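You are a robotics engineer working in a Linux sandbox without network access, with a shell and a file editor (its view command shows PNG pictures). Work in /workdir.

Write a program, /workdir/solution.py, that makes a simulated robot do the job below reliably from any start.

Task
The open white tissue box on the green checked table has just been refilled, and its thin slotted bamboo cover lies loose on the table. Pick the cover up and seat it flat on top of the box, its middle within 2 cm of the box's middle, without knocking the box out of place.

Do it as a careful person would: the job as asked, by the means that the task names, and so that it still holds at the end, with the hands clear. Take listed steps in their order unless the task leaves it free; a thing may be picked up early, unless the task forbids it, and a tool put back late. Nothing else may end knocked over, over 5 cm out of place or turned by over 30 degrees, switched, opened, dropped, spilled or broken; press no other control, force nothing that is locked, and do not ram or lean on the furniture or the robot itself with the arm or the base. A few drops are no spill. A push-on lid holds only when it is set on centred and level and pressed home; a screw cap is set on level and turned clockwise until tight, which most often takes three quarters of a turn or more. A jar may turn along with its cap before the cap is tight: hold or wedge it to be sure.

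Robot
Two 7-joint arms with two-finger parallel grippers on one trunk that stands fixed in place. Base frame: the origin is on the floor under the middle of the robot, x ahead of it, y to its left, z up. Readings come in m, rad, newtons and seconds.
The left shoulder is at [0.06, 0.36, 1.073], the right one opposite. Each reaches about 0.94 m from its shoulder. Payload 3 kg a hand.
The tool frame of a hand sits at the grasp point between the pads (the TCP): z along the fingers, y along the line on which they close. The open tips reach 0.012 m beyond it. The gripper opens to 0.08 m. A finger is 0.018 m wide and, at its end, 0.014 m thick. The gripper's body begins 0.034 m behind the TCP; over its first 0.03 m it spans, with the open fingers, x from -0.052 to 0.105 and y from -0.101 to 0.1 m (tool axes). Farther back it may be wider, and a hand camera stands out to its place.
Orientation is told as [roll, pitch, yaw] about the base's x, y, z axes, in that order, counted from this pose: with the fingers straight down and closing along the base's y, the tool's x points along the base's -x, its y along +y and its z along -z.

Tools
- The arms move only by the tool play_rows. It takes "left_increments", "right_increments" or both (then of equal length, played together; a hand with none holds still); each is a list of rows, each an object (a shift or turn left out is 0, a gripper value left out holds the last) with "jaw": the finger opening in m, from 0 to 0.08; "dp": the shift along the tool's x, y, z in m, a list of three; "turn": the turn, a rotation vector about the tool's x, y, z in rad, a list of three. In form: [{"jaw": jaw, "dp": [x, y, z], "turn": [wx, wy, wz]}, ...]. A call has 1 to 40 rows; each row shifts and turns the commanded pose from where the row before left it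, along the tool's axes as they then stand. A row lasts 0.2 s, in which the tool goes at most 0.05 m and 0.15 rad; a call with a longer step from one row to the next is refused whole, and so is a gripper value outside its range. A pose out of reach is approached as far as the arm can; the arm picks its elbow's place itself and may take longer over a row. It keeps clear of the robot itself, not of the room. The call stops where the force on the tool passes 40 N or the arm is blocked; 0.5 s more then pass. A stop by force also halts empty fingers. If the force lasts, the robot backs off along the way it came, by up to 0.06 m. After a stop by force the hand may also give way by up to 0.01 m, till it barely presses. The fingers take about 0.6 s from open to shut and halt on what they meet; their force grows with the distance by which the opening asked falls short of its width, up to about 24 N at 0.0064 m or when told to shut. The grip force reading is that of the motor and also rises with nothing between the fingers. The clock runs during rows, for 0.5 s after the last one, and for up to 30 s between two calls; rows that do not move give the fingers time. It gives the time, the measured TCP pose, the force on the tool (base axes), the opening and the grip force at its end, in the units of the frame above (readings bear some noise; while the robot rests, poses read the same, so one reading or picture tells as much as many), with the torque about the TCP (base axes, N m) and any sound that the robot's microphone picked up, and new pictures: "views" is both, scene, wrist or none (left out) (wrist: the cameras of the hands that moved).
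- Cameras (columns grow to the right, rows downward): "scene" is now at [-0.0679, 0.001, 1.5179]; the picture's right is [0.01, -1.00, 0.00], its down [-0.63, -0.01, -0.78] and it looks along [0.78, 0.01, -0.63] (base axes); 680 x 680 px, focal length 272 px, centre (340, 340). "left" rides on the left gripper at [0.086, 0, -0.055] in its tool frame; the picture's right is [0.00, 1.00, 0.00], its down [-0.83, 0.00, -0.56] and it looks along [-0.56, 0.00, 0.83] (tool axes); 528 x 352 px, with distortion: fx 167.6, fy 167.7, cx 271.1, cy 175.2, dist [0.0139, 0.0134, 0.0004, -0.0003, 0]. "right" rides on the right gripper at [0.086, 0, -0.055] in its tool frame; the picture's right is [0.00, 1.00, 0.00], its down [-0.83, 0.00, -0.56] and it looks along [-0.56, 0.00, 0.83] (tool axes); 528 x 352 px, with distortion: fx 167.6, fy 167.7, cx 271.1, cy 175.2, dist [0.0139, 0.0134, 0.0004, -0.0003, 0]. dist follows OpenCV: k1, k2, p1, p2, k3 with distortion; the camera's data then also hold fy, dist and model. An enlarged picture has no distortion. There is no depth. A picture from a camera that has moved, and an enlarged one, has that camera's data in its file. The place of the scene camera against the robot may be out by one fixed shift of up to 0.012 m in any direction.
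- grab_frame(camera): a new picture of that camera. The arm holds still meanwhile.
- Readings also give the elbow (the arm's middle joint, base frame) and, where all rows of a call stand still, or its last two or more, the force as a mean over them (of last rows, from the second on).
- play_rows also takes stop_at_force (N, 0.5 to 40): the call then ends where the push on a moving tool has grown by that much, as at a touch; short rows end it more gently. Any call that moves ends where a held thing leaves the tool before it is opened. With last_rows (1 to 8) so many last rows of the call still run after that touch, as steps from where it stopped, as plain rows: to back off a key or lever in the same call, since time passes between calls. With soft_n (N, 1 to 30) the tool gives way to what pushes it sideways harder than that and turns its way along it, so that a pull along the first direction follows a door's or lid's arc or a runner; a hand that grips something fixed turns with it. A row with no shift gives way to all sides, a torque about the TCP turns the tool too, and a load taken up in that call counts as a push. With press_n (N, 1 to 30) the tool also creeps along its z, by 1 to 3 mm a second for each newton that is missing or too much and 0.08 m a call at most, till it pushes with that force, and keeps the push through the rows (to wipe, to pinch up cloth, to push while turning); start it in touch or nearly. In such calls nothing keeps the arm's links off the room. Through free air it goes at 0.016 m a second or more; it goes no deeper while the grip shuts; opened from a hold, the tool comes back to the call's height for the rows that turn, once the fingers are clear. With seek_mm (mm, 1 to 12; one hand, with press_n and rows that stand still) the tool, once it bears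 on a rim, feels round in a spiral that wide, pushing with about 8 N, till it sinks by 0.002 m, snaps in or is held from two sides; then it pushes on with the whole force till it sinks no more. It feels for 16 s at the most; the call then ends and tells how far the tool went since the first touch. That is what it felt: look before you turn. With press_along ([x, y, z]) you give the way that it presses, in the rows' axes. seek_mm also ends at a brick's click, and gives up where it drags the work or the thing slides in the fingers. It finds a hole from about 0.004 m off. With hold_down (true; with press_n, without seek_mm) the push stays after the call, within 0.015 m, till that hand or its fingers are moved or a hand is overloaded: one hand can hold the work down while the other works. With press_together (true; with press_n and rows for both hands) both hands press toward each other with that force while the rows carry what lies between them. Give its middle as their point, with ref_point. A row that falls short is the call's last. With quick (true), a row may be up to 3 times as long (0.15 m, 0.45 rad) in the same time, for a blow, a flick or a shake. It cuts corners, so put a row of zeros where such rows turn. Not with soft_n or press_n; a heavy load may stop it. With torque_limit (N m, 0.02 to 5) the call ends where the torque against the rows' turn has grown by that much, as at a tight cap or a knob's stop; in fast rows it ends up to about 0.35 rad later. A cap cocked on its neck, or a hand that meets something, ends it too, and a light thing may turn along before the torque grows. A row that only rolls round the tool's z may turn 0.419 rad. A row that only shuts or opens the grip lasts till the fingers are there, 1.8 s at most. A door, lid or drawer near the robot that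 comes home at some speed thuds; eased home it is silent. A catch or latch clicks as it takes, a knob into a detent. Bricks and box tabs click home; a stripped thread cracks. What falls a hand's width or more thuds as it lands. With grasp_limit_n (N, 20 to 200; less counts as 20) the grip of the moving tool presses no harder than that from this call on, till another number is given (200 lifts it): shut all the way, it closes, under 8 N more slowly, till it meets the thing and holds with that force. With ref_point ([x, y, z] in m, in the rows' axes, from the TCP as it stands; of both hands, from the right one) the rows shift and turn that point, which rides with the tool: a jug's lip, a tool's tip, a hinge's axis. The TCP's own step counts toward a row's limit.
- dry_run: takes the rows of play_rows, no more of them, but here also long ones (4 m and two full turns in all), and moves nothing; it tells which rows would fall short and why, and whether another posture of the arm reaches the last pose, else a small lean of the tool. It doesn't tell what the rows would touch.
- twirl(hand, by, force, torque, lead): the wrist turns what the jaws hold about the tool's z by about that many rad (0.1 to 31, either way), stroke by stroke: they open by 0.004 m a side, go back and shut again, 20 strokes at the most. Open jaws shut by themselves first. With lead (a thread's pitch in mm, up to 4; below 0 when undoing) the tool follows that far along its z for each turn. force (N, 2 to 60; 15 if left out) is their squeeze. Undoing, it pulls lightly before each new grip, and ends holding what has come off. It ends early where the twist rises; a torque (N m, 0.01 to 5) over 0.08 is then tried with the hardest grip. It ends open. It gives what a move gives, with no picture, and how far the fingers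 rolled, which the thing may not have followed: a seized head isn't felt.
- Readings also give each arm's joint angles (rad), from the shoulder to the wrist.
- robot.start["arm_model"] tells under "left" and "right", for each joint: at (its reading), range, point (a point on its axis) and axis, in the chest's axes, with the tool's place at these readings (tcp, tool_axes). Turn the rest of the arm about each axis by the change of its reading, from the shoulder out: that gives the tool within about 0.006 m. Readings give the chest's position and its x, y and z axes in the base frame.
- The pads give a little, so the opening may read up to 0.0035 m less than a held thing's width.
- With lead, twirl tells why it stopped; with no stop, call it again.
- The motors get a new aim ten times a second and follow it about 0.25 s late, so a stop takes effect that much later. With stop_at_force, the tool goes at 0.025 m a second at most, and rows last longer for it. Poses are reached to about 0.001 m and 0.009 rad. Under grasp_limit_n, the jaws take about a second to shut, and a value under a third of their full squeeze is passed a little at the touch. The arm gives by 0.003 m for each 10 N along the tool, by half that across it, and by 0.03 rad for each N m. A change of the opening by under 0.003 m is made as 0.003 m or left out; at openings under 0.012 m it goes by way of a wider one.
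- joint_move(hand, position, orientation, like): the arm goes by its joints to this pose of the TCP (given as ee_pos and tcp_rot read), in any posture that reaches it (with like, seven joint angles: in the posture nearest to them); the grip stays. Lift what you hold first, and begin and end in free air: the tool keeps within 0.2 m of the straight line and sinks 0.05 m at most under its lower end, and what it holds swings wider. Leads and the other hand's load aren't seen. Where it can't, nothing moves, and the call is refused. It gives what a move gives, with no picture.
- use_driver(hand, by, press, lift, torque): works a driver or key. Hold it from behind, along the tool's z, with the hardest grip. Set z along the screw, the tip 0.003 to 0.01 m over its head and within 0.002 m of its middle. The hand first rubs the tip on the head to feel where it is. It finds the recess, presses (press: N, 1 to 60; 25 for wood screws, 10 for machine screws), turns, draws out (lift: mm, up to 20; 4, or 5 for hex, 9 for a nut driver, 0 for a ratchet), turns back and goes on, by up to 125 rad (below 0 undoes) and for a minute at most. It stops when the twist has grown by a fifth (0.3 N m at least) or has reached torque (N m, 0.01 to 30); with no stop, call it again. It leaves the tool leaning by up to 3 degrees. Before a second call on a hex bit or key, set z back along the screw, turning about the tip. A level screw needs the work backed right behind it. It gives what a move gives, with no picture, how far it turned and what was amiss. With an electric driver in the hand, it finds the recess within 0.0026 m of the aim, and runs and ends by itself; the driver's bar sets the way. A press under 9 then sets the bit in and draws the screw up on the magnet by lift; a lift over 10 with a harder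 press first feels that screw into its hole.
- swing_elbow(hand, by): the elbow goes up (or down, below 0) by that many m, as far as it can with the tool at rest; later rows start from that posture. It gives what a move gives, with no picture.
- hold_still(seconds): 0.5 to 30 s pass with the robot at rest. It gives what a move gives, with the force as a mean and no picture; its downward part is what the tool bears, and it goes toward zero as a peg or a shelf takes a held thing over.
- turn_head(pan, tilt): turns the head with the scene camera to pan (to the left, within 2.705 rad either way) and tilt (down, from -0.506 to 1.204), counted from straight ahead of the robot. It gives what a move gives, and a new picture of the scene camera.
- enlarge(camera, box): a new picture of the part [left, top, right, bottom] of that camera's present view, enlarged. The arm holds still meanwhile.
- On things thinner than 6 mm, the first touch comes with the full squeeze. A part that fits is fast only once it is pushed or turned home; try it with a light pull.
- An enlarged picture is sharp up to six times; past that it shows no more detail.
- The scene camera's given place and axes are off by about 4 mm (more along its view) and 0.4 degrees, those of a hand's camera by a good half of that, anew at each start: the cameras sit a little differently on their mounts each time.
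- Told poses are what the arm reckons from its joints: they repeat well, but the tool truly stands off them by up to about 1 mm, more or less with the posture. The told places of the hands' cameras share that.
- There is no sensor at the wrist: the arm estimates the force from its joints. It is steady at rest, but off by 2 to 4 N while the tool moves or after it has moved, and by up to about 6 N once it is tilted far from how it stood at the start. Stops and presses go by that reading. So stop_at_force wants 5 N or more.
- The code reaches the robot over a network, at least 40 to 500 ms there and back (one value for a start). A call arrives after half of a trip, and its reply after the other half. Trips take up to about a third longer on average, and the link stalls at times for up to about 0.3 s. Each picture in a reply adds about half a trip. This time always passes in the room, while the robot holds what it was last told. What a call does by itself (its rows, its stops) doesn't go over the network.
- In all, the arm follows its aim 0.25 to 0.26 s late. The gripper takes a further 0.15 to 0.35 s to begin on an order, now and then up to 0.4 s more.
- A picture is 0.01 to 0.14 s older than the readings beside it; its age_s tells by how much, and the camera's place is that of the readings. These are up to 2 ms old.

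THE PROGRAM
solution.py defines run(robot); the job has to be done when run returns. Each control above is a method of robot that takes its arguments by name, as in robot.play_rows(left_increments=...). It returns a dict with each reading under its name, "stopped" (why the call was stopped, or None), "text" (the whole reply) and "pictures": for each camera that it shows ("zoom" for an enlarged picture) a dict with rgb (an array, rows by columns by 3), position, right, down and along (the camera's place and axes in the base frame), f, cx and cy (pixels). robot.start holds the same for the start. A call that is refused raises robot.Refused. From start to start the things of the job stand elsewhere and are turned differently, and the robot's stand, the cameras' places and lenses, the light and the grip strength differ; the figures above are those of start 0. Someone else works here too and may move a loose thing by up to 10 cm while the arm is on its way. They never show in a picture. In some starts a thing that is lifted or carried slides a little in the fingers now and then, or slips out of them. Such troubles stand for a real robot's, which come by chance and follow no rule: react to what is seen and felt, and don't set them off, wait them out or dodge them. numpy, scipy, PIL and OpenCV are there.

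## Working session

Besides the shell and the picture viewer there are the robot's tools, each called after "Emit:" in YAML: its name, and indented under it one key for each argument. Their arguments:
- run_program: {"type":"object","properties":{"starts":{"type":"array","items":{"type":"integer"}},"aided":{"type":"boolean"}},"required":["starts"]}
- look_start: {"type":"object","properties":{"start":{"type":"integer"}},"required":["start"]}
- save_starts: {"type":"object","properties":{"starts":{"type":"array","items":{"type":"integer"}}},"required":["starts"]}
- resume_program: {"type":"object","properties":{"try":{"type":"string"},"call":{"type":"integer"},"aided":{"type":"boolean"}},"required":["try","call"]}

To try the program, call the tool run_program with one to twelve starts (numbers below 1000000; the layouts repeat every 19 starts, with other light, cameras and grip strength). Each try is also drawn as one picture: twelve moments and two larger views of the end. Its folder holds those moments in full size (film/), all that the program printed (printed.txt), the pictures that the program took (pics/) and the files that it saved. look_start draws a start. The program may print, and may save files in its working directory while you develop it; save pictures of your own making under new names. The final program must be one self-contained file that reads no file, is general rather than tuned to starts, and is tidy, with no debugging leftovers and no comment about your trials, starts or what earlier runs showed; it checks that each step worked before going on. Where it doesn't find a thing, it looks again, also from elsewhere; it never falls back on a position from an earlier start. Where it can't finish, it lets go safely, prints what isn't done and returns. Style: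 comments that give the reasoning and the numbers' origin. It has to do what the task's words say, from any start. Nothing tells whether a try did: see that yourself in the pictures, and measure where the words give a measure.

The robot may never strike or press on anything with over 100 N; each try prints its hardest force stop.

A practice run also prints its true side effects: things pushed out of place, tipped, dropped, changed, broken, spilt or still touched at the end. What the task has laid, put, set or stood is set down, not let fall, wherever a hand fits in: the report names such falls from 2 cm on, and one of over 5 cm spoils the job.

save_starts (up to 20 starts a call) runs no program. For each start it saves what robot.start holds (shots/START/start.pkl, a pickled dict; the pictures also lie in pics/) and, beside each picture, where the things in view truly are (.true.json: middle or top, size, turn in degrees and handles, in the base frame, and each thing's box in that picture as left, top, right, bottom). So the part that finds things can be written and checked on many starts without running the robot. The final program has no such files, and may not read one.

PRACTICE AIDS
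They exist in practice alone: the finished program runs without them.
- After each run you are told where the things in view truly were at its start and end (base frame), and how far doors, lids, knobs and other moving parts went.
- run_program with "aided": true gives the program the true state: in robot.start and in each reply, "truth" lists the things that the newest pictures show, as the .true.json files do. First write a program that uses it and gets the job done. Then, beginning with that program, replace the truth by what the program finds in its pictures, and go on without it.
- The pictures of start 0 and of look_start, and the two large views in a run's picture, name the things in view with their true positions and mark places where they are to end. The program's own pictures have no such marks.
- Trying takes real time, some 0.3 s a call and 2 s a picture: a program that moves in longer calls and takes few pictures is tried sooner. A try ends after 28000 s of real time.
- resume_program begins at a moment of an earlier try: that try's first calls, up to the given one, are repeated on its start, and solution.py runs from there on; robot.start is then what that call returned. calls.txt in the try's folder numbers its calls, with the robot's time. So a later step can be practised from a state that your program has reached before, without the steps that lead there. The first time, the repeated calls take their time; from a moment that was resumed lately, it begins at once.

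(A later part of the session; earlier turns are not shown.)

Emit:
run_program:
  starts: [2,4,11,21]
  aided: true

```text
start 2: the program ran to its end; ended at 176 s after 93 calls; force stops 0; side effects: none; picture: runs/007_start2/film.png
truly, at the start (base frame, m): bamboo tissue box cover middle [0.646, 0.255, 0.754], turned -45.0 degrees; tissue box middle [0.923, -0.079, 0.812], turned -49.0 degrees; leather handbag middle [0.518, 0.489, 0.837], turned 52.0 degrees
truly, at the end (base frame, m): bamboo tissue box cover middle [0.925, -0.078, 0.879], turned -50.0 degrees; tissue box middle [0.923, -0.079, 0.812], turned -50.0 degrees; leather handbag middle [0.518, 0.489, 0.837], turned 52.0 degrees
truly, parts that move: wipe pack lid turns from 0 (shut) to 150 (open) degrees: -0 at the start, -0 to -0 on the way, -0 at the end; menu cover turns from 0 (shut) to 175 (open) degrees: -0 at the start, -0 to -0 on the way, -0 at the end
Starting again: the left arm was stopped: stopped in row 8 (left hand): the held thing left the tool; the commanded pose is now the measured one.
Starting again: the right arm was stopped: stopped in row 4 (right hand): the held thing left the tool; the commanded pose is now the measured one.
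Done: the cover lies flat on the box, 4 mm off its middle.

start 4: the program ran to its end; ended at 58 s after 36 calls; force stops 0; side effects: none; picture: runs/007_start4/film.png
truly, at the start (base frame, m): bamboo tissue box cover middle [0.838, 0.226, 0.754], turned -45.0 degrees; tissue box middle [0.724, 0.122, 0.812], turned -36.0 degrees; leather handbag middle [0.518, 0.489, 0.837], turned 52.0 degrees; menu cover middle [0.766, 0.659, 0.774], turned to -0.0 degrees (shut 0.0, open 175.0); menu book middle [0.762, 0.657, 0.762], turned -60.0 degrees
truly, at the end (base frame, m): bamboo tissue box cover middle [0.726, 0.121, 0.879], turned -37.0 degrees; tissue box middle [0.724, 0.122, 0.812], turned -36.0 degrees
truly, parts that move: menu cover turns from 0 (shut) to 175 (open) degrees: -0 at the start, -0 to -0 on the way, -0 at the end; wipe pack lid turns from 0 (shut) to 150 (open) degrees: -0 at the start, -0 to -0 on the way, -0 at the end
Done: the cover lies flat on the box, 2 mm off its middle.

start 11: the program ran to its end; ended at 236 s after 104 calls; force stops 0; side effects: none; picture: runs/007_start11/film.png
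truly, at the start (base frame, m): bamboo tissue box cover middle [0.894, 0.201, 0.754], turned -45.0 degrees; tissue box middle [0.839, -0.01, 0.812], turned -45.0 degrees; leather handbag middle [0.518, 0.489, 0.837], turned 52.0 degrees
truly, at the end (base frame, m): bamboo tissue box cover middle [0.95, 0.273, 0.754], turned -43.0 degrees; tissue box middle [0.839, -0.01, 0.812], turned -45.0 degrees; leather handbag middle [0.518, 0.489, 0.837], turned 52.0 degrees
truly, parts that move: wipe pack lid turns from 0 (shut) to 150 (open) degrees: -0 at the start, -0 to -0 on the way, -0 at the end; menu cover turns from 0 (shut) to 175 (open) degrees: -0 at the start, -0 to -0 on the way, -0 at the end
Starting again: the cover is no longer where it was.
Starting again: the left arm fell short of its goal.
Starting again: the left arm fell short of its goal.
Starting again: the left arm fell short of its goal.
Starting again: the left arm fell short of its goal.
Starting again: the left arm fell short of its goal.
Starting again: the left arm fell short of its goal.
Starting again: no grip reaches both the cover and the box.
Starting again: the left arm fell short of its goal.
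Starting again: no grip reaches both the cover and the box.
Starting again: no grip reaches both the cover and the box.
Starting again: no grip reaches both the cover and the box.
Starting again: the left arm fell short of its goal.
Not done: the cover is not seated on the box.

start 21: the program ran to its end; ended at 439 s after 182 calls; force stops 0; side effects: none; picture: runs/007_start21/film.png
truly, at the start (base frame, m): bamboo tissue box cover middle [0.645, 0.256, 0.754], turned -45.0 degrees; tissue box middle [0.924, -0.079, 0.812], turned -49.0 degrees; leather handbag middle [0.518, 0.489, 0.837], turned 52.0 degrees
truly, at the end (base frame, m): bamboo tissue box cover middle [0.925, -0.079, 0.879], turned -49.0 degrees; tissue box middle [0.924, -0.079, 0.812], turned -49.0 degrees
truly, parts that move: wipe pack lid turns from 0 (shut) to 150 (open) degrees: -0 at the start, -0 to -0 on the way, -0 at the end; menu cover turns from 0 (shut) to 175 (open) degrees: -0 at the start, -0 to -0 on the way, -0 at the end
Starting again: the left arm fell short of its goal.
Starting again: the cover is no longer where it was.
Starting again: the right arm was stopped: stopped in row 10 (right hand): the held thing left the tool; the commanded pose is now the measured one.
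Starting again: the right arm was stopped: stopped in row 4 (right hand): the held thing left the tool; the commanded pose is now the measured one.
Starting again: the left arm was stopped: stopped in row 5 (left hand): the held thing left the tool; the commanded pose is now the measured one.
Starting again: the left arm was stopped: stopped in row 4 (left hand): the held thing left the tool; the commanded pose is now the measured one.
Done: the cover lies flat on the box, 3 mm off its middle.
```

```bash
cd /workdir && cut -c1-200 runs/007_start21/log.txt | grep -v "survey" | head -120
```

```text
     find_things box [0.9227 -0.0655 0.7500] yaw 129.5 tilt 0.0 0.93 cover [0.6434 0.2677 0.7500] yaw 135.5 tilt 0.0 1.00
     find_things box [0.9240 -0.0781 0.7500] yaw 129.9 tilt 0.0 0.97 cover [0.6469 0.2565 0.7500] yaw 134.9 tilt 0.0 1.00
     transfer left cost 17.3 tip [ 0.075 -0.002] lean -30 off [ 0.07 -0.  ]
     transfer right none
     set_jaws 0.0615 -> 0.0621
  v04 call 11 t=28.8 check_cover left [('cover', [0.645, 0.256, 0.754], -45.0, 0), ('e box', [0.924, -0.079, 0.812], -49.0, 0)]
     track [0.6442 0.2550 0.7500] yaw -45.0 tilt 0.0 1.00
  v05 call 13 t=32.0 check_cover left [('cover', [0.645, 0.256, 0.754], -45.0, 0), ('e box', [0.924, -0.079, 0.812], -49.0, 0)]
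     track [0.6450 0.2552 0.7500] yaw -45.0 tilt 0.0 1.00
   stop: stopped in row 9 (left hand): the force on the tool changed by as much as was asked; the commanded pose now lies on the row's line, as far along as th
     feel 6 N, ended [1.  0.9 3.7] from goal
  v06 call 16 t=37.4 check_cover left [('cover', [0.645, 0.256, 0.754], -45.0, 0), ('e box', [0.924, -0.079, 0.812], -49.0, 0)]
     track [0.6450 0.2552 0.7500] yaw -45.0 tilt 0.0 0.99
     set_jaws 0.0000 -> 0.0493
  v07 call 20 t=44.0 check_grip left [('cover', [0.645, 0.256, 0.773], -45.0, 0), ('e box', [0.924, -0.079, 0.812], -49.0, 0)]
     track [0.6441 0.2555 0.7692] yaw -45.1 tilt 1.1 0.99
>>> Starting again: the left arm fell short of its goal.
   stop: stopped in row 8 (left hand): the force on the tool changed by as much as was asked; the commanded pose now lies on the row's line, as far along as th
     feel 5 N, ended [ 0.3  0.7 12.2] from goal
     set_jaws 0.0595 -> 0.0589
     find_things box [0.9227 -0.0656 0.7500] yaw 129.6 tilt 0.0 0.93 cover [0.6436 0.2684 0.7500] yaw 135.2 tilt 0.0 1.00
     find_things box [0.9252 -0.0789 0.7500] yaw 130.1 tilt 0.0 0.97 cover [0.6480 0.2563 0.7500] yaw 135.1 tilt 0.0 1.00
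     transfer left cost 20.3 tip [ 0.075 -0.002] lean -30 off [ 0.07 -0.  ]
     transfer right none
     set_jaws 0.0615 -> 0.0621
  v11 call 39 t=93.4 check_cover left [('cover', [0.646, 0.256, 0.754], -45.0, 0), ('e box', [0.924, -0.079, 0.812], -49.0, 0)]
     track [0.6445 0.2558 0.7500] yaw -45.0 tilt 0.0 1.00
  v12 call 41 t=96.6 check_cover left [('cover', [0.68, 0.207, 0.754], -45.0, 0), ('e box', [0.924, -0.079, 0.812], -49.0, 0)]
     track [0.6589 0.2277 0.7500] yaw -44.8 tilt 0.0 0.54
>>> Starting again: the cover is no longer where it was.
     find_things box [0.9227 -0.0655 0.7500] yaw 129.6 tilt 0.0 0.93 cover [0.6790 0.2195 0.7500] yaw 135.6 tilt 0.0 1.00
     find_things box [0.9248 -0.0787 0.7500] yaw 130.2 tilt 0.0 0.97 cover [0.6822 0.2071 0.7500] yaw 135.1 tilt 0.0 1.00
     transfer left cost 16.3 tip [ 0.075 -0.002] lean -30 off [ 0.07 -0.  ]
     transfer right cost 10.4 tip [-0.075  0.001] lean 20 off [0.    0.025]
     set_jaws 0.0615 -> 0.0621
  v16 call 53 t=129.4 check_cover right [('cover', [0.68, 0.207, 0.754], -45.0, 0), ('e box', [0.924, -0.079, 0.812], -49.0, 0)]
     track [0.6812 0.2070 0.7500] yaw -44.6 tilt 0.0 1.00
  v17 call 55 t=132.5 check_cover right [('cover', [0.68, 0.207, 0.754], -45.0, 0), ('e box', [0.924, -0.079, 0.812], -49.0, 0)]
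     track [0.6810 0.2063 0.7500] yaw -44.7 tilt 0.0 1.00
   stop: stopped in row 9 (right hand): the force on the tool changed by as much as was asked; the commanded pose now lies on the row's line, as far along as t
     feel 6 N, ended [0.4 0.2 3. ] from goal
  v18 call 58 t=138.1 check_cover right [('cover', [0.68, 0.207, 0.754], -45.0, 0), ('e box', [0.924, -0.079, 0.812], -49.0, 0)]
     track [0.6812 0.2064 0.7500] yaw -44.6 tilt 0.0 0.97
     set_jaws 0.0000 -> 0.0493
  v19 call 62 t=144.6 check_grip right [('cover', [0.681, 0.206, 0.774], -45.0, 0), ('e box', [0.924, -0.079, 0.812], -49.0, 0)]
     track [0.6813 0.2056 0.7700] yaw -44.7 tilt 0.2 0.99
   stop: stopped in row 10 (right hand): the held thing left the tool; the commanded pose is now the measured one
>>> Starting again: the right arm was stopped: stopped in row 10 (right hand): the held thing left the tool; the commanded pose is now the measured one.
     find_things box [0.9227 -0.0654 0.7500] yaw 129.5 tilt 0.0 0.92 cover [0.6804 0.2188 0.7500] yaw 135.7 tilt 0.0 1.00
     find_things box [0.9245 -0.0781 0.7500] yaw 129.9 tilt 0.0 0.98 cover [0.6822 0.2070 0.7500] yaw 135.3 tilt 0.0 1.00
     transfer left cost 13.9 tip [0.03  0.038] lean -25 off [ 0.06 -0.  ]
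     transfer right cost 13.4 tip [-0.075  0.001] lean 20 off [0.    0.025]
     set_jaws 0.0615 -> 0.0612
  v23 call 74 t=176.2 check_cover right [('cover', [0.681, 0.207, 0.754], -45.0, 0), ('e box', [0.924, -0.079, 0.812], -49.0, 0)]
     track [0.6828 0.2064 0.7500] yaw -44.7 tilt 0.0 1.00
  v24 call 76 t=179.3 check_cover right [('cover', [0.681, 0.207, 0.754], -45.0, 0), ('e box', [0.924, -0.079, 0.812], -49.0, 0)]
     track [0.6824 0.2059 0.7500] yaw -44.6 tilt 0.0 1.00
   stop: stopped in row 9 (right hand): the force on the tool changed by as much as was asked; the commanded pose now lies on the row's line, as far along as t
     feel 6 N, ended [-0.5  1.   2.9] from goal
  v25 call 79 t=184.8 check_cover right [('cover', [0.681, 0.207, 0.754], -45.0, 0), ('e box', [0.924, -0.079, 0.812], -49.0, 0)]
     track [0.6824 0.2056 0.7500] yaw -44.6 tilt 0.0 0.98
     set_jaws 0.0000 -> 0.0493
  v26 call 83 t=191.3 check_grip right [('cover', [0.682, 0.207, 0.774], -45.0, 0), ('e box', [0.924, -0.079, 0.812], -49.0, 0)]
     track [0.6823 0.2058 0.7698] yaw -44.6 tilt 0.1 0.98
   stop: stopped in row 4 (right hand): the held thing left the tool; the commanded pose is now the measured one
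>>> Starting again: the right arm was stopped: stopped in row 4 (right hand): the held thing left the tool; the commanded pose is now the measured one.
     find_things box [0.9226 -0.0654 0.7500] yaw 129.5 tilt 0.0 0.93 cover [0.6739 0.2291 0.7500] yaw 134.9 tilt 0.0 1.00
     find_things box [0.9244 -0.0781 0.7500] yaw 129.9 tilt 0.0 0.98 cover [0.6754 0.2177 0.7500] yaw 134.6 tilt 0.0 1.00
     transfer left cost 13.9 tip [0.03  0.038] lean -25 off [0.06 0.  ]
     transfer right cost 16.4 tip [-0.075  0.001] lean 20 off [-0.     0.025]
     set_jaws 0.0615 -> 0.0621
  v30 call 96 t=227.0 check_cover left [('cover', [0.675, 0.217, 0.754], -45.0, 0), ('e box', [0.924, -0.079, 0.812], -49.0, 0)]
     track [0.6756 0.2172 0.7500] yaw -45.6 tilt 0.0 1.00
  v31 call 98 t=230.1 check_cover left [('cover', [0.675, 0.217, 0.754], -45.0, 0), ('e box', [0.924, -0.079, 0.812], -49.0, 0)]
     track [0.6764 0.2167 0.7500] yaw -45.5 tilt 0.0 1.00
   stop: stopped in row 8 (left hand): the force on the tool changed by as much as was asked; the commanded pose now lies on the row's line, as far along as th
     feel 6 N, ended [ 0.2 -0.8  3.9] from goal
  v32 call 101 t=235.4 check_cover left [('cover', [0.675, 0.217, 0.754], -45.0, 0), ('e box', [0.924, -0.079, 0.812], -49.0, 0)]
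     track [0.6756 0.2173 0.7500] yaw -45.6 tilt 0.0 0.95
     set_jaws 0.0000 -> 0.049
   stop: stopped in row 5 (left hand): the held thing left the tool; the commanded pose is now the measured one
>>> Starting again: the left arm was stopped: stopped in row 5 (left hand): the held thing left the tool; the commanded pose is now the measured one.
     find_things box [0.9226 -0.0654 0.7500] yaw 129.4 tilt 0.0 0.93 cover [0.6750 0.2289 0.7500] yaw 135.2 tilt 0.0 1.00
     find_things box [0.9255 -0.0788 0.7500] yaw 130.3 tilt 0.0 0.97 cover [0.6788 0.2166 0.7500] yaw 134.8 tilt 0.0 1.00
     transfer left cost 16.1 tip [0.03  0.038] lean -30 off [0.045 0.   ]
     transfer right cost 16.5 tip [-0.075  0.001] lean 20 off [-0.     0.025]
     set_jaws 0.0615 -> 0.0612
  v36 call 115 t=269.5 check_cover left [('cover', [0.677, 0.216, 0.754], -45.0, 0), ('e box', [0.924, -0.079, 0.812], -49.0, 0)]
     track [0.6769 0.2169 0.7500] yaw -45.4 tilt 0.0 1.00
  v37 call 117 t=272.7 check_cover left [('cover', [0.677, 0.216, 0.754], -45.0, 0), ('e box', [0.924, -0.079, 0.812], -49.0, 0)]
     track [0.6776 0.2163 0.7500] yaw -45.2 tilt 0.0 1.00
   stop: stopped in row 9 (left hand): the force on the tool changed by as much as was asked; the commanded pose now lies on the row's line, as far along as th
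     feel 6 N, ended [0.8 0.3 3.9] from goal
  v38 call 120 t=278.0 check_cover left [('cover', [0.677, 0.216, 0.754], -45.0, 0), ('e box', [0.924, -0.079, 0.812], -49.0, 0)]
     track [0.6767 0.2168 0.7500] yaw -45.3 tilt 0.0 0.96
     set_jaws 0.0000 -> 0.049
  v39 call 124 t=284.7 check_grip left [('cover', [0.678, 0.217, 0.774], -45.0, 0), ('e box', [0.924, -0.079, 0.812], -49.0, 0)]
     track [0.6782 0.2171 0.7699] yaw -45.1 tilt 0.3 0.99
   stop: stopped in row 4 (left hand): the held thing left the tool; the commanded pose is now the measured one
>>> Starting again: the left arm was stopped: stopped in row 4 (left hand): the held thing left the tool; the commanded pose is now the measured one.
     find_things box [0.9226 -0.0654 0.7500] yaw 129.5 tilt 0.0 0.92 cover [0.6817 0.2286 0.7500] yaw 134.1 tilt 0.0 1.00
     find_things box [0.9249 -0.0791 0.7500] yaw 130.3 tilt 0.0 0.97 cover [0.6860 0.2165 0.7500] yaw 134.1 tilt 0.0 1.00
     transfer left cost 16.4 tip [ 0.075 -0.002] lean -30 off [ 0.07 -0.  ]
     transfer right none
     set_jaws 0.0615 -> 0.0612
  v43 call 136 t=317.3 check_cover left [('cover', [0.684, 0.216, 0.754], -46.0, 0), ('e box', [0.924, -0.079, 0.812], -49.0, 0)]
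     track [0.6858 0.2148 0.7500] yaw 133.9 tilt 0.0 1.00
  v44 call 138 t=320.5 check_cover left [('cover', [0.684, 0.216, 0.754], -46.0, 0), ('e box', [0.924, -0.079, 0.812], -49.0, 0)]
     track [0.6853 0.2151 0.7500] yaw 134.0 tilt 0.0 1.00
   stop: stopped in row 9 (left hand): the force on the tool changed by as much as was asked; the commanded pose now lies on the row's line, as far along as th
     feel 6 N, ended [-0.3  0.2  3.9] from goal
  v45 call 141 t=325.6 check_cover left [('cover', [0.684, 0.216, 0.754], -46.0, 0), ('e box', [0.924, -0.079, 0.812], -49.0, 0)]
     track [0.6853 0.2155 0.7500] yaw 133.9 tilt 0.0 0.99
     set_jaws 0.0000 -> 0.0493
  v46 call 145 t=331.7 check_grip left [('cover', [0.684, 0.215, 0.774], -46.0, 0), ('e box', [0.924, -0.079, 0.812], -49.0, 0)]
     track [0.6857 0.2143 0.7695] yaw 134.0 tilt 1.2 0.99
  v47 call 148 t=340.1 check_grip left [('cover', [0.878, -0.024, 0.91], -50.0, 1), ('e box', [0.924, -0.079, 0.812], -49.0, 0)]
     track [0.8791 -0.0252 0.9061] yaw 130.1 tilt 1.0 0.99
  v48 call 149 t=340.1 check_box scene [('cover', [0.878, -0.024, 0.91], -50.0, 1), ('e box', [0.924, -0.079, 0.812], -49.0, 0)]
     check_box False [0.9240 -0.0784 0.7500] yaw 130.2 tilt 0.0
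```

```bash
cd /workdir && cut -c1-200 runs/007_start11/log.txt | head -50; echo; cut -c1-200 runs/007_start2/log.txt | grep -v survey
```

```text
  v01 call 4 t=6.3 survey scene [('cover', [0.894, 0.201, 0.754], -45.0, 0), ('e box', [0.839, -0.01, 0.812], -45.0, 0)]
     find_things box [0.8372 -0.0117 0.7500] yaw 134.5 tilt 0.0 0.89 cover [0.8949 0.1995 0.7500] yaw 135.6 tilt 0.0 0.99
  v02 call 6 t=12.1 survey left [('cover', [0.894, 0.201, 0.754], -45.0, 0), ('e box', [0.839, -0.01, 0.812], -45.0, 0)]
  v03 call 8 t=14.9 survey left [('cover', [0.894, 0.201, 0.754], -45.0, 0), ('e box', [0.839, -0.01, 0.812], -45.0, 0)]
     find_things box [0.8397 -0.0120 0.7500] yaw 135.2 tilt 0.0 1.00 cover [0.8943 0.1979 0.7500] yaw 135.0 tilt 0.0 1.00
     transfer left cost 2.8 tip [-0.075  0.   ] lean 5 off [0. 0.]
     transfer right none
     set_jaws 0.0615 -> 0.062
  v04 call 11 t=24.9 check_cover left [('cover', [0.894, 0.201, 0.754], -45.0, 0), ('e box', [0.839, -0.01, 0.812], -45.0, 0)]
     track [0.8967 0.2011 0.7500] yaw -44.8 tilt 0.0 0.98
  v05 call 13 t=27.5 check_cover left [('cover', [0.95, 0.273, 0.754], -43.0, 0), ('e box', [0.839, -0.01, 0.812], -45.0, 0)]
     track [0.8903 0.2055 0.7500] yaw -42.5 tilt 0.0 0.15
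>>> Starting again: the cover is no longer where it was.
  v06 call 17 t=35.1 survey scene [('cover', [0.95, 0.273, 0.754], -43.0, 0), ('e box', [0.839, -0.01, 0.812], -45.0, 0)]
     find_things box [0.8373 -0.0121 0.7500] yaw 134.6 tilt 0.0 0.89 cover [0.9522 0.2694 0.7500] yaw 136.5 tilt 0.0 0.97
  v07 call 19 t=40.9 survey left [('cover', [0.95, 0.273, 0.754], -43.0, 0), ('e box', [0.839, -0.01, 0.812], -45.0, 0)]
  v08 call 21 t=44.0 survey left [('cover', [0.95, 0.273, 0.754], -43.0, 0), ('e box', [0.839, -0.01, 0.812], -45.0, 0)]
     find_things box [0.8388 -0.0115 0.7500] yaw 134.9 tilt 0.0 1.00 cover [0.9506 0.2707 0.7500] yaw 136.7 tilt 0.0 1.00
     transfer left cost 4.9 tip [ 0.075 -0.002] lean -30 off [0. 0.]
     transfer right none
     set_jaws 0.0615 -> 0.062
>>> Starting again: the left arm fell short of its goal.
  v09 call 26 t=56.0 survey scene [('cover', [0.95, 0.273, 0.754], -43.0, 0), ('e box', [0.839, -0.01, 0.812], -45.0, 0)]
     find_things box [0.8372 -0.0121 0.7500] yaw 134.6 tilt 0.0 0.89 cover [0.9521 0.2697 0.7500] yaw 136.5 tilt 0.0 0.96
  v10 call 28 t=61.5 survey left [('cover', [0.95, 0.273, 0.754], -43.0, 0), ('e box', [0.839, -0.01, 0.812], -45.0, 0)]
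  v11 call 30 t=64.7 survey left [('cover', [0.95, 0.273, 0.754], -43.0, 0), ('e box', [0.839, -0.01, 0.812], -45.0, 0)]
     find_things box [0.8395 -0.0120 0.7500] yaw 135.0 tilt 0.0 1.00 cover [0.9514 0.2703 0.7500] yaw 136.9 tilt 0.0 1.00
     transfer left cost 7.9 tip [ 0.075 -0.002] lean -30 off [0. 0.]
     transfer right none
     set_jaws 0.0615 -> 0.062
>>> Starting again: the left arm fell short of its goal.
  v12 call 35 t=76.1 survey scene [('cover', [0.95, 0.273, 0.754], -43.0, 0), ('e box', [0.839, -0.01, 0.812], -45.0, 0)]
     find_things box [0.8373 -0.0120 0.7500] yaw 134.6 tilt 0.0 0.89 cover [0.9522 0.2695 0.7500] yaw 136.5 tilt 0.0 0.97
  v13 call 37 t=81.5 survey left [('cover', [0.95, 0.273, 0.754], -43.0, 0), ('e box', [0.839, -0.01, 0.812], -45.0, 0)]
  v14 call 39 t=84.7 survey left [('cover', [0.95, 0.273, 0.754], -43.0, 0), ('e box', [0.839, -0.01, 0.812], -45.0, 0)]
     find_things box [0.8392 -0.0118 0.7500] yaw 135.1 tilt 0.0 1.00 cover [0.9509 0.2701 0.7500] yaw 136.8 tilt 0.0 1.00
     transfer left cost 10.9 tip [ 0.075 -0.002] lean -30 off [0. 0.]
     transfer right none
     set_jaws 0.0615 -> 0.062
>>> Starting again: the left arm fell short of its goal.
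  v15 call 44 t=96.2 survey scene [('cover', [0.95, 0.273, 0.754], -43.0, 0), ('e box', [0.839, -0.01, 0.812], -45.0, 0)]
     find_things box [0.8373 -0.0119 0.7500] yaw 134.5 tilt 0.0 0.89 cover [0.9524 0.2699 0.7500] yaw 136.4 tilt 0.0 0.96
  v16 call 46 t=101.7 survey left [('cover', [0.95, 0.273, 0.754], -43.0, 0), ('e box', [0.839, -0.01, 0.812], -45.0, 0)]
  v17 call 48 t=105.0 survey left [('cover', [0.95, 0.273, 0.754], -43.0, 0), ('e box', [0.839, -0.01, 0.812], -45.0, 0)]
     find_things box [0.8395 -0.0118 0.7500] yaw 135.0 tilt 0.0 1.00 cover [0.9513 0.2703 0.7500] yaw 136.8 tilt 0.0 1.00
     transfer left cost 14.2 tip [ 0.075 -0.002] lean -30 off [0. 0.]
     transfer right none
     set_jaws 0.0615 -> 0.062
>>> Starting again: the left arm fell short of its goal.
  v18 call 53 t=116.7 survey scene [('cover', [0.95, 0.273, 0.754], -43.0, 0), ('e box', [0.839, -0.01, 0.812], -45.0, 0)]

     find_things box [0.9261 -0.0811 0.7500] yaw 128.5 tilt 0.0 0.94 cover [0.6490 0.2547 0.7500] yaw 134.9 tilt 0.0 1.00
     find_things box [0.9204 -0.0809 0.7500] yaw 130.4 tilt 0.0 0.98 cover [0.6412 0.2546 0.7500] yaw 134.9 tilt 0.0 1.00
     transfer left cost 14.9 tip [-0.03  -0.038] lean 20 off [0.07 0.  ]
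     transfer right none
     set_jaws 0.0615 -> 0.0621
  v04 call 11 t=22.7 check_cover left [('cover', [0.646, 0.255, 0.754], -45.0, 0), ('e box', [0.923, -0.079, 0.812], -49.0, 0)]
     track [0.6415 0.2552 0.7500] yaw -45.6 tilt 0.0 0.98
  v05 call 13 t=25.2 check_cover left [('cover', [0.646, 0.255, 0.754], -45.0, 0), ('e box', [0.923, -0.079, 0.812], -49.0, 0)]
     track [0.6411 0.2564 0.7500] yaw -45.2 tilt 0.0 1.00
   stop: stopped in row 9 (left hand): the force on the tool changed by as much as was asked; the commanded pose now lies on the row's line, as far along as th
     feel 6 N, ended [-0.3  0.7  3. ] from goal
  v06 call 16 t=29.5 check_cover left [('cover', [0.646, 0.255, 0.754], -45.0, 0), ('e box', [0.923, -0.079, 0.812], -49.0, 0)]
     track [0.6413 0.2571 0.7500] yaw -45.1 tilt 0.0 0.96
     set_jaws 0.0000 -> 0.0488
  v07 call 20 t=34.8 check_grip left [('cover', [0.644, 0.253, 0.774], -45.0, 0), ('e box', [0.923, -0.079, 0.812], -49.0, 0)]
     track [0.6399 0.2555 0.7700] yaw -45.2 tilt 0.3 0.97
   stop: stopped in row 8 (left hand): the held thing left the tool; the commanded pose is now the measured one
>>> Starting again: the left arm was stopped: stopped in row 8 (left hand): the held thing left the tool; the commanded pose is now the measured one.
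     find_things box [0.9261 -0.0812 0.7500] yaw 128.3 tilt 0.0 0.94 cover [0.7390 0.1421 0.7500] yaw 132.1 tilt 0.0 0.99
     find_things box [0.9206 -0.0802 0.7500] yaw 129.9 tilt 0.0 0.98 cover [0.7326 0.1422 0.7500] yaw 133.4 tilt 0.0 1.00
     transfer left cost 13.4 tip [-0.03  -0.038] lean 20 off [0.07 0.  ]
     transfer right cost 10.0 tip [-0.075  0.001] lean 20 off [-0.    0.02]
     set_jaws 0.0615 -> 0.0621
  v11 call 34 t=67.1 check_cover right [('cover', [0.736, 0.143, 0.754], -47.0, 0), ('e box', [0.923, -0.079, 0.812], -49.0, 0)]
     track [0.7352 0.1426 0.7500] yaw -46.8 tilt 0.0 0.99
  v12 call 36 t=69.5 check_cover right [('cover', [0.736, 0.143, 0.754], -47.0, 0), ('e box', [0.923, -0.079, 0.812], -49.0, 0)]
     track [0.7355 0.1426 0.7500] yaw -47.0 tilt 0.0 0.99
   stop: stopped in row 9 (right hand): the force on the tool changed by as much as was asked; the commanded pose now lies on the row's line, as far along as t
     feel 6 N, ended [ 0.7 -0.3  3.2] from goal
  v13 call 39 t=73.8 check_cover right [('cover', [0.736, 0.143, 0.754], -47.0, 0), ('e box', [0.923, -0.079, 0.812], -49.0, 0)]
     track [0.7354 0.1425 0.7500] yaw -46.9 tilt 0.0 0.93
     set_jaws 0.0000 -> 0.0492
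  v14 call 43 t=78.9 check_grip right [('cover', [0.736, 0.143, 0.774], -47.0, 0), ('e box', [0.923, -0.079, 0.812], -49.0, 0)]
     track [0.7353 0.1426 0.7699] yaw -47.0 tilt 0.4 0.99
   stop: stopped in row 4 (right hand): the held thing left the tool; the commanded pose is now the measured one
>>> Starting again: the right arm was stopped: stopped in row 4 (right hand): the held thing left the tool; the commanded pose is now the measured one.
     find_things box [0.9261 -0.0811 0.7500] yaw 128.4 tilt 0.0 0.94 cover [0.7398 0.1420 0.7500] yaw 132.8 tilt 0.0 1.00
     find_things box [0.9238 -0.0781 0.7500] yaw 129.7 tilt 0.0 0.97 cover [0.7374 0.1446 0.7500] yaw 133.1 tilt 0.0 1.00
     transfer left cost 16.4 tip [ 0.075 -0.002] lean -30 off [0.07 0.  ]
     transfer right cost 13.4 tip [-0.075  0.001] lean 20 off [0.    0.025]
     set_jaws 0.0615 -> 0.0614
  v18 call 55 t=104.9 check_cover right [('cover', [0.737, 0.143, 0.754], -47.0, 0), ('e box', [0.923, -0.079, 0.812], -49.0, 0)]
     track [0.7369 0.1431 0.7500] yaw -46.6 tilt 0.0 1.00
  v19 call 57 t=107.3 check_cover right [('cover', [0.737, 0.143, 0.754], -47.0, 0), ('e box', [0.923, -0.079, 0.812], -49.0, 0)]
     track [0.7363 0.1427 0.7500] yaw -46.5 tilt 0.0 1.00
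   stop: stopped in row 9 (right hand): the force on the tool changed by as much as was asked; the commanded pose now lies on the row's line, as far along as t
     feel 6 N, ended [ 0.1 -0.   3.1] from goal
  v20 call 60 t=111.7 check_cover right [('cover', [0.737, 0.143, 0.754], -47.0, 0), ('e box', [0.923, -0.079, 0.812], -49.0, 0)]
     track [0.7362 0.1426 0.7500] yaw -46.6 tilt 0.0 0.96
     set_jaws 0.0000 -> 0.0492
  v21 call 64 t=117.0 check_grip right [('cover', [0.737, 0.142, 0.774], -47.0, 0), ('e box', [0.923, -0.079, 0.812], -49.0, 0)]
     track [0.7362 0.1425 0.7701] yaw -46.7 tilt 0.3 0.98
  v22 call 67 t=124.2 check_grip right [('cover', [0.905, -0.094, 0.909], -50.0, 0), ('e box', [0.923, -0.079, 0.812], -49.0, 0)]
     track [0.9054 -0.0932 0.9047] yaw -49.9 tilt 0.5 0.95
  v23 call 68 t=124.2 check_box scene [('cover', [0.905, -0.094, 0.909], -50.0, 0), ('e box', [0.923, -0.079, 0.812], -49.0, 0)]
     check_box False [0.9239 -0.0779 0.7500] yaw 129.9 tilt 0.0
   stop: stopped in row 10 (right hand): the force on the tool changed by as much as was asked; the commanded pose now lies on the row's line, as far along as 
     feel 5 N, ended [0.5 0.2 9. ] from goal
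     set_jaws 0.0595 -> 0.0593
     find_things box [0.9246 -0.0814 0.7500] yaw 128.3 tilt 0.0 1.00 cover [0.9085 -0.0958 0.8750] yaw 128.4 tilt 0.0 0.98
     find_things box [0.9239 -0.0778 0.7500] yaw 129.8 tilt 0.0 0.95 cover [0.9065 -0.0938 0.8750] yaw 129.4 tilt 0.0 1.00
     stroke left none
     stroke right [0.8661 -0.1275 0.8867] yaw 39.8 tilt 20.0
     set_jaws 0.0600 -> 0.0593
     feel 8 N, ended [1.2 0.7 0.4] from goal
     find_things box [0.9252 -0.0814 0.7500] yaw 128.3 tilt 0.0 0.98 cover [0.9294 -0.0797 0.8750] yaw 128.1 tilt 0.0 0.99
     find_things box [0.9237 -0.0780 0.7500] yaw 129.6 tilt 0.0 1.00 cover [0.9282 -0.0778 0.8750] yaw 129.9 tilt 0.0 0.97
>>> Done: the cover lies flat on the box, 4 mm off its middle.
```

```bash
cd /workdir; cat build.sh; wc -l src/*; cat src/a_head.py src/b_arm.py
```

```text
#!/bin/sh
cd /workdir; cat src/a_head.py src/b_arm.py src/c_see.py src/d_plan.py src/e_job.py "$@" > solution.py; python3 -m py_compile solution.py && rm -rf __pycache__
   96 src/a_head.py
  187 src/b_arm.py
  372 src/c_see.py
  127 src/d_plan.py
  257 src/e_job.py
   23 src/z_exp.py
   39 src/z_spy.py
   44 src/z_truth.py
 1145 total
"""Pick up the slotted bamboo cover and seat it on the open tissue box.

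The cover is wider than the gripper opens, so it is taken by one of its two
long rails: one finger in the slot, the other at the outer edge. The box may
stand beyond the reach of an upright hand, so the hand leans along the slot,
which keeps both fingertips level. Where even that falls short, the cover is
set on the rim a little early and slid home with the fingertips.

Poses are 4 x 4 matrices in the base frame. The cover and the box have their
origin in the middle of their underside, x along their length and z up.
"""
import itertools

import cv2
import numpy as np
from scipy import ndimage
from scipy.spatial.transform import Rotation

# The things, in m.
TABLE_Z = 0.75
COVER = np.array([0.200, 0.125, 0.008])
SLOT = np.array([0.100, 0.026])
BOX = np.array([0.200, 0.125, 0.125])
RAIL = (COVER[1] - SLOT[1]) / 2
RAIL_MIDDLE = (COVER[1] + SLOT[1]) / 4
END_MIDDLE = (COVER[0] + SLOT[0]) / 4

# The hand, from the robot's description.
TIP = 0.012                 # the fingertips beyond the TCP
FINGER_WIDTH = 0.018
FINGER_THICKNESS = 0.014
# This opening has the inner finger in the middle of the slot, 6 mm from either side.
RAIL_OPENING = RAIL + SLOT[1] - FINGER_THICKNESS
FINGERS_DOWN = np.diag([-1.0, 1.0, -1.0, 1.0])


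class Setback(Exception):
    """A step did not work out; the job starts again from a fresh look."""


# ------------------------------------------------------------------ poses

def pose(position=(0, 0, 0), yaw=0.0, pitch=0.0, roll=0.0):
    result = np.eye(4)
    result[:3, :3] = Rotation.from_euler('xyz', [roll, pitch, yaw]).as_matrix()
    result[:3, 3] = position
    return result


def shifted(poses, offset):
    result = np.array(poses)
    result[..., :3, 3] += offset
    return result


def raised(poses, height):
    return shifted(poses, (0, 0, height))


def placed(poses, points):
    """Points (m, 3) of a body as they lie at one pose or at each of many."""
    return points @ np.swapaxes(poses[..., :3, :3], -1, -2) + poses[..., None, :3, 3]


def wrap(angle, period=2 * np.pi):
    return (angle + period / 2) % period - period / 2


def heading(poses):
    """The turn about the vertical, read from the y axis, which leaning leaves level."""
    return np.arctan2(-poses[..., 0, 1], poses[..., 1, 1])


def slope(thing):
    return np.arccos(min(1.0, abs(thing[2, 2])))


def distance(a, b):
    return np.linalg.norm(a[:3, 3] - b[:3, 3])


def misfit(a, b):
    """How far apart two poses of the cover or of the box are: level distance and turn."""
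    return np.linalg.norm((a - b)[:2, 3]), abs(wrap(heading(a) - heading(b), np.pi))


def grid(*axes):
    return np.array(list(itertools.product(*axes)), float)


def block_distance(points, block, size):
    """Distance from points to a solid block that stands at this pose."""
    local = (points - block[:3, 3]) @ block[:3, :3] - (0, 0, size[2] / 2)
    return np.linalg.norm(np.maximum(np.abs(local) - size / 2, 0), axis=-1)


# ------------------------------------------------------------------ the arm

# The hand's outline in tool axes, from the robot's description: body and camera.
HAND_POINTS = np.vstack([grid((-0.052, 0, 0.035), np.linspace(-0.101, 0.101, 7), (-0.034, -0.1)),
                         grid((0.105,), (-0.02, 0.02), (-0.034, -0.075))])
FINGER_POINTS = np.vstack([grid((-0.009, 0.009), (-0.045, 0.045), (TIP,)),
                           grid((-0.011, 0.011), (-0.06, 0.06), (-0.02,))])
CAMERA_PLACE = np.array([0.086, 0, -0.055])
CAMERA_SLANT = np.arcsin(0.56)      # the hand's camera looks this far towards the fingers


class Arm:
    """One arm: its readings, its kinematic model and its moves."""

    def __init__(self, robot, side):
        self.robot, self.side = robot, side
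        model = {key: np.array(value) for key, value in robot.start['arm_model'][side].items()}
        chest = np.eye(4)
        chest[:3, :3] = np.transpose(robot.start['chest axes'])
        chest[:3, 3] = robot.start['chest position']
        self.zero, self.limits = model['at'], model['range']
        self.points = placed(chest, model['point'])
        self.axes = model['axis'] @ chest[:3, :3].T
        self.axes /= np.linalg.norm(self.axes, axis=1, keepdims=True)
        self.tool = pose(model['tcp'])
        self.tool[:3, :3] = model['tool_axes'].T
        self.tool = chest @ self.tool
        self.shoulder, elbow, wrist = self.points[[1, 3, 5]]
        self.length = np.linalg.norm(elbow - self.shoulder) + np.linalg.norm(wrist - elbow)
        # The wrist joint circles the tool's axis, this far behind the TCP and at this radius.
        local = (wrist - self.tool[:3, 3]) @ self.tool[:3, :3]
        self.wrist_back, self.wrist_radius = -local[2], np.hypot(*local[:2])
        self.roll_sense = -np.sign(self.axes[6] @ self.tool[:3, 2])
        self.outward = np.sign(self.shoulder[1])
        self.note(robot.start)

    def note(self, reply):
        roll, pitch, yaw = reply[self.side + '_tcp_rot']
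        self.pose = pose(reply[self.side + '_ee_pos'], yaw, pitch, roll) @ FINGERS_DOWN
        self.joints = np.array(reply[self.side + '_joint angles'])
        self.opening = reply[self.side + '_width']
        return reply

    def forward(self, joints):
        """Tool poses, joint places and joint axes for rows of joint angles."""
        carried = np.tile(np.eye(4), (len(joints), 1, 1))
        points, axes = [], []
        for point, axis, angle in zip(self.points, self.axes, (joints - self.zero).T):
            points.append(placed(carried, point[None])[:, 0])
            axes.append(carried[:, :3, :3] @ axis)
            turn = np.tile(np.eye(4), (len(joints), 1, 1))
            turn[:, :3, :3] = Rotation.from_rotvec(np.outer(angle, axis)).as_matrix()
            turn[:, :3, 3] = point - turn[:, :3, :3] @ point
            carried = carried @ turn
        return carried @ self.tool, np.stack(points, 1), np.stack(axes, 1)

    def bearing(self, points):
        offset = points - self.shoulder
        return np.arctan2(offset[..., 1], offset[..., 0])

    def wrist_roll(self, poses):
        """The last joint's angle at these poses, roughly, on the side where it has room."""
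        def twist(tool):
            behind = tool[..., :3, 3] - self.wrist_back * tool[..., :3, 2]
            return self.roll_sense * (heading(tool) - self.bearing(behind))
        middle = self.limits[6].mean()
        return middle + wrap(self.zero[6] + twist(poses) - twist(self.tool) - middle)

    def swivel(self, start, goal):
        """The turn about the vertical between two poses, the way round that the wrist allows."""
        wanted = self.roll_sense * (self.wrist_roll(goal) - self.wrist_roll(start))
        return wanted + wrap(heading(goal) - heading(start) - wanted)

    def solve(self, poses):
        """Joint angles for many poses, and whether each is reached inside the joints' ranges.

        Like the robot, this goes there by the least joint motion, so it ends
        in nearly the posture that the arm will take.
        """
        joints = np.tile(self.joints, (len(poses), 1))
        joints[:, 6] += self.wrist_roll(poses) - self.wrist_roll(self.pose)
        lever = 0.3     # m: weighs turns against shifts
        for _ in range(45):
            tool, points, axes = self.forward(joints)
            turn = Rotation.from_matrix(poses[:, :3, :3] @ tool[:, :3, :3].swapaxes(1, 2))
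            error = np.hstack([(poses - tool)[:, :3, 3], lever * turn.as_rotvec()])
            size = np.linalg.norm(error, axis=1)
            error *= (0.04 / np.maximum(size, 0.04))[:, None]
            rates = np.concatenate([np.cross(axes, tool[:, None, :3, 3] - points), lever * axes], 2)
            damped = rates.swapaxes(1, 2) @ rates + 2e-4 * np.eye(6)
            joints += (rates @ np.linalg.solve(damped, error[..., None]))[..., 0]
        room = np.minimum(joints - self.limits[:, 0], self.limits[:, 1] - joints).min(1)
        return joints, (size < 0.001) & (room > 0.12)

    def spare_reach(self, poses):
        """How much farther the arm could stretch at these poses."""
        axis = poses[..., :3, 2]
        offset = self.shoulder - poses[..., :3, 3] + self.wrist_back * axis
        along = (offset * axis).sum(-1)
        across = np.linalg.norm(offset - along[..., None] * axis, axis=-1)
        return self.length - np.hypot(along, across - self.wrist_radius)

    def within_reach(self, goal):
        """The goal, drawn towards the shoulder until it is easy to reach."""
        while self.spare_reach(goal) < 0.012:
            inward = (self.shoulder - goal[:3, 3]) * (1, 1, 0)
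            goal = shifted(goal, 0.005 * inward / np.linalg.norm(inward))
        return goal

    def links(self, joints):
        """Balls that enclose the wrist and the forearm: centres (n, m, 3) and radii (m)."""
        tool, points, axes = self.forward(joints)
        wrist, elbow = points[:, 5], points[:, 3]
        back = axes[:, 4] * np.sign(((elbow - wrist) * axes[:, 4]).sum(1, keepdims=True))
        shell = -self.outward * 0.075 * axes[:, 5]      # the forearm's flat side cheek
        balls = [(tool[:, :3, 3] - depth * tool[:, :3, 2], 0.055) for depth in (0.13, 0.19, 0.25)]
        balls += [(wrist, 0.06)] + [(wrist + way * back + shell, 0.055) for way in (0, 0.07, 0.14)]
        balls += [(wrist + way * back, 0.07) for way in (0.18, 0.25, 0.32)] + [(elbow, 0.09)]
        centres, radii = zip(*balls)
        return np.stack(centres, 1), np.array(radii)

    def path(self, goals, step):
        """Poses one row apart, through the goals, at most step (m) and 4 * step (rad) each."""
        poses, start = [], self.pose
        for goal in goals:
            swivel = self.swivel(start, goal)
            rest = Rotation.from_matrix(
                (pose(yaw=swivel) @ start)[:3, :3].T @ goal[:3, :3]).as_rotvec()
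            turn = abs(swivel) + np.linalg.norm(rest)
            count = int(max(distance(start, goal) / step, turn / min(4 * step, 0.14))) + 1
            for part in np.arange(1, count + 1) / count:
                between = pose(yaw=part * swivel) @ start
                between[:3, :3] = between[:3, :3] @ Rotation.from_rotvec(part * rest).as_matrix()
                between[:3, 3] = start[:3, 3] + part * (goal - start)[:3, 3]
                poses.append(between)
            start = goal
        return poses

    def play(self, rows, **options):
        """Play rows, 40 to a call; returns why they were stopped, or None."""
        for first in range(0, len(rows), 40):
            call = {self.side + '_increments': rows[first:first + 40]}
            stopped = self.note(self.robot.play_rows(**call, **options))['stopped']
            if stopped:
                return stopped
        return None

    def follow(self, goals, step, pause=0, **options):
        poses = [self.pose] + self.path(goals, step)
        changes = [np.linalg.inv(a) @ b for a, b in zip(poses, poses[1:])]
        rows = [{'dp': change[:3, 3].tolist(),
                 'turn': Rotation.from_matrix(change[:3, :3]).as_rotvec().tolist()}
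                for change in changes]
        return self.play(rows + [{'dp': [0, 0, 0]}] * pause, **options)

    def move(self, *goals, step=0.04):
        """Go through the goals and come to rest, so that pictures and readings agree."""
        stopped = self.follow(goals, step, pause=2)
        if stopped:
            raise Setback(f'the {self.side} arm was stopped: {stopped}')
        if distance(self.pose, goals[-1]) > 0.008:
            raise Setback(f'the {self.side} arm fell short of its goal')

    def feel(self, goal, force):
        """Go slowly towards the goal, and stop at a touch of this force."""
        self.follow([goal], 0.0025, pause=2, stop_at_force=force)

    def set_jaws(self, opening):
        self.play([{'jaw': float(opening)}])

    def view_pose(self, target, height, aside=0.0):
        """A hand pose with the camera this high over the target, looking at it from the robot's side.

        The fingers fill the bottom of the picture, so the target is put 13
        degrees above its middle.
        """
        yaw = self.bearing(target) + aside
        for back in np.arange(0.2, 1.0, 0.02):
            lean = np.arctan2(back, height) - CAMERA_SLANT + np.radians(13)
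            tool = pose(yaw=yaw, pitch=-lean) @ FINGERS_DOWN
            camera = target + (-back * np.cos(yaw), -back * np.sin(yaw), height)
            tool[:3, 3] = camera - tool[:3, :3] @ CAMERA_PLACE
            if self.spare_reach(tool) > 0.02:
                break
        return tool
```

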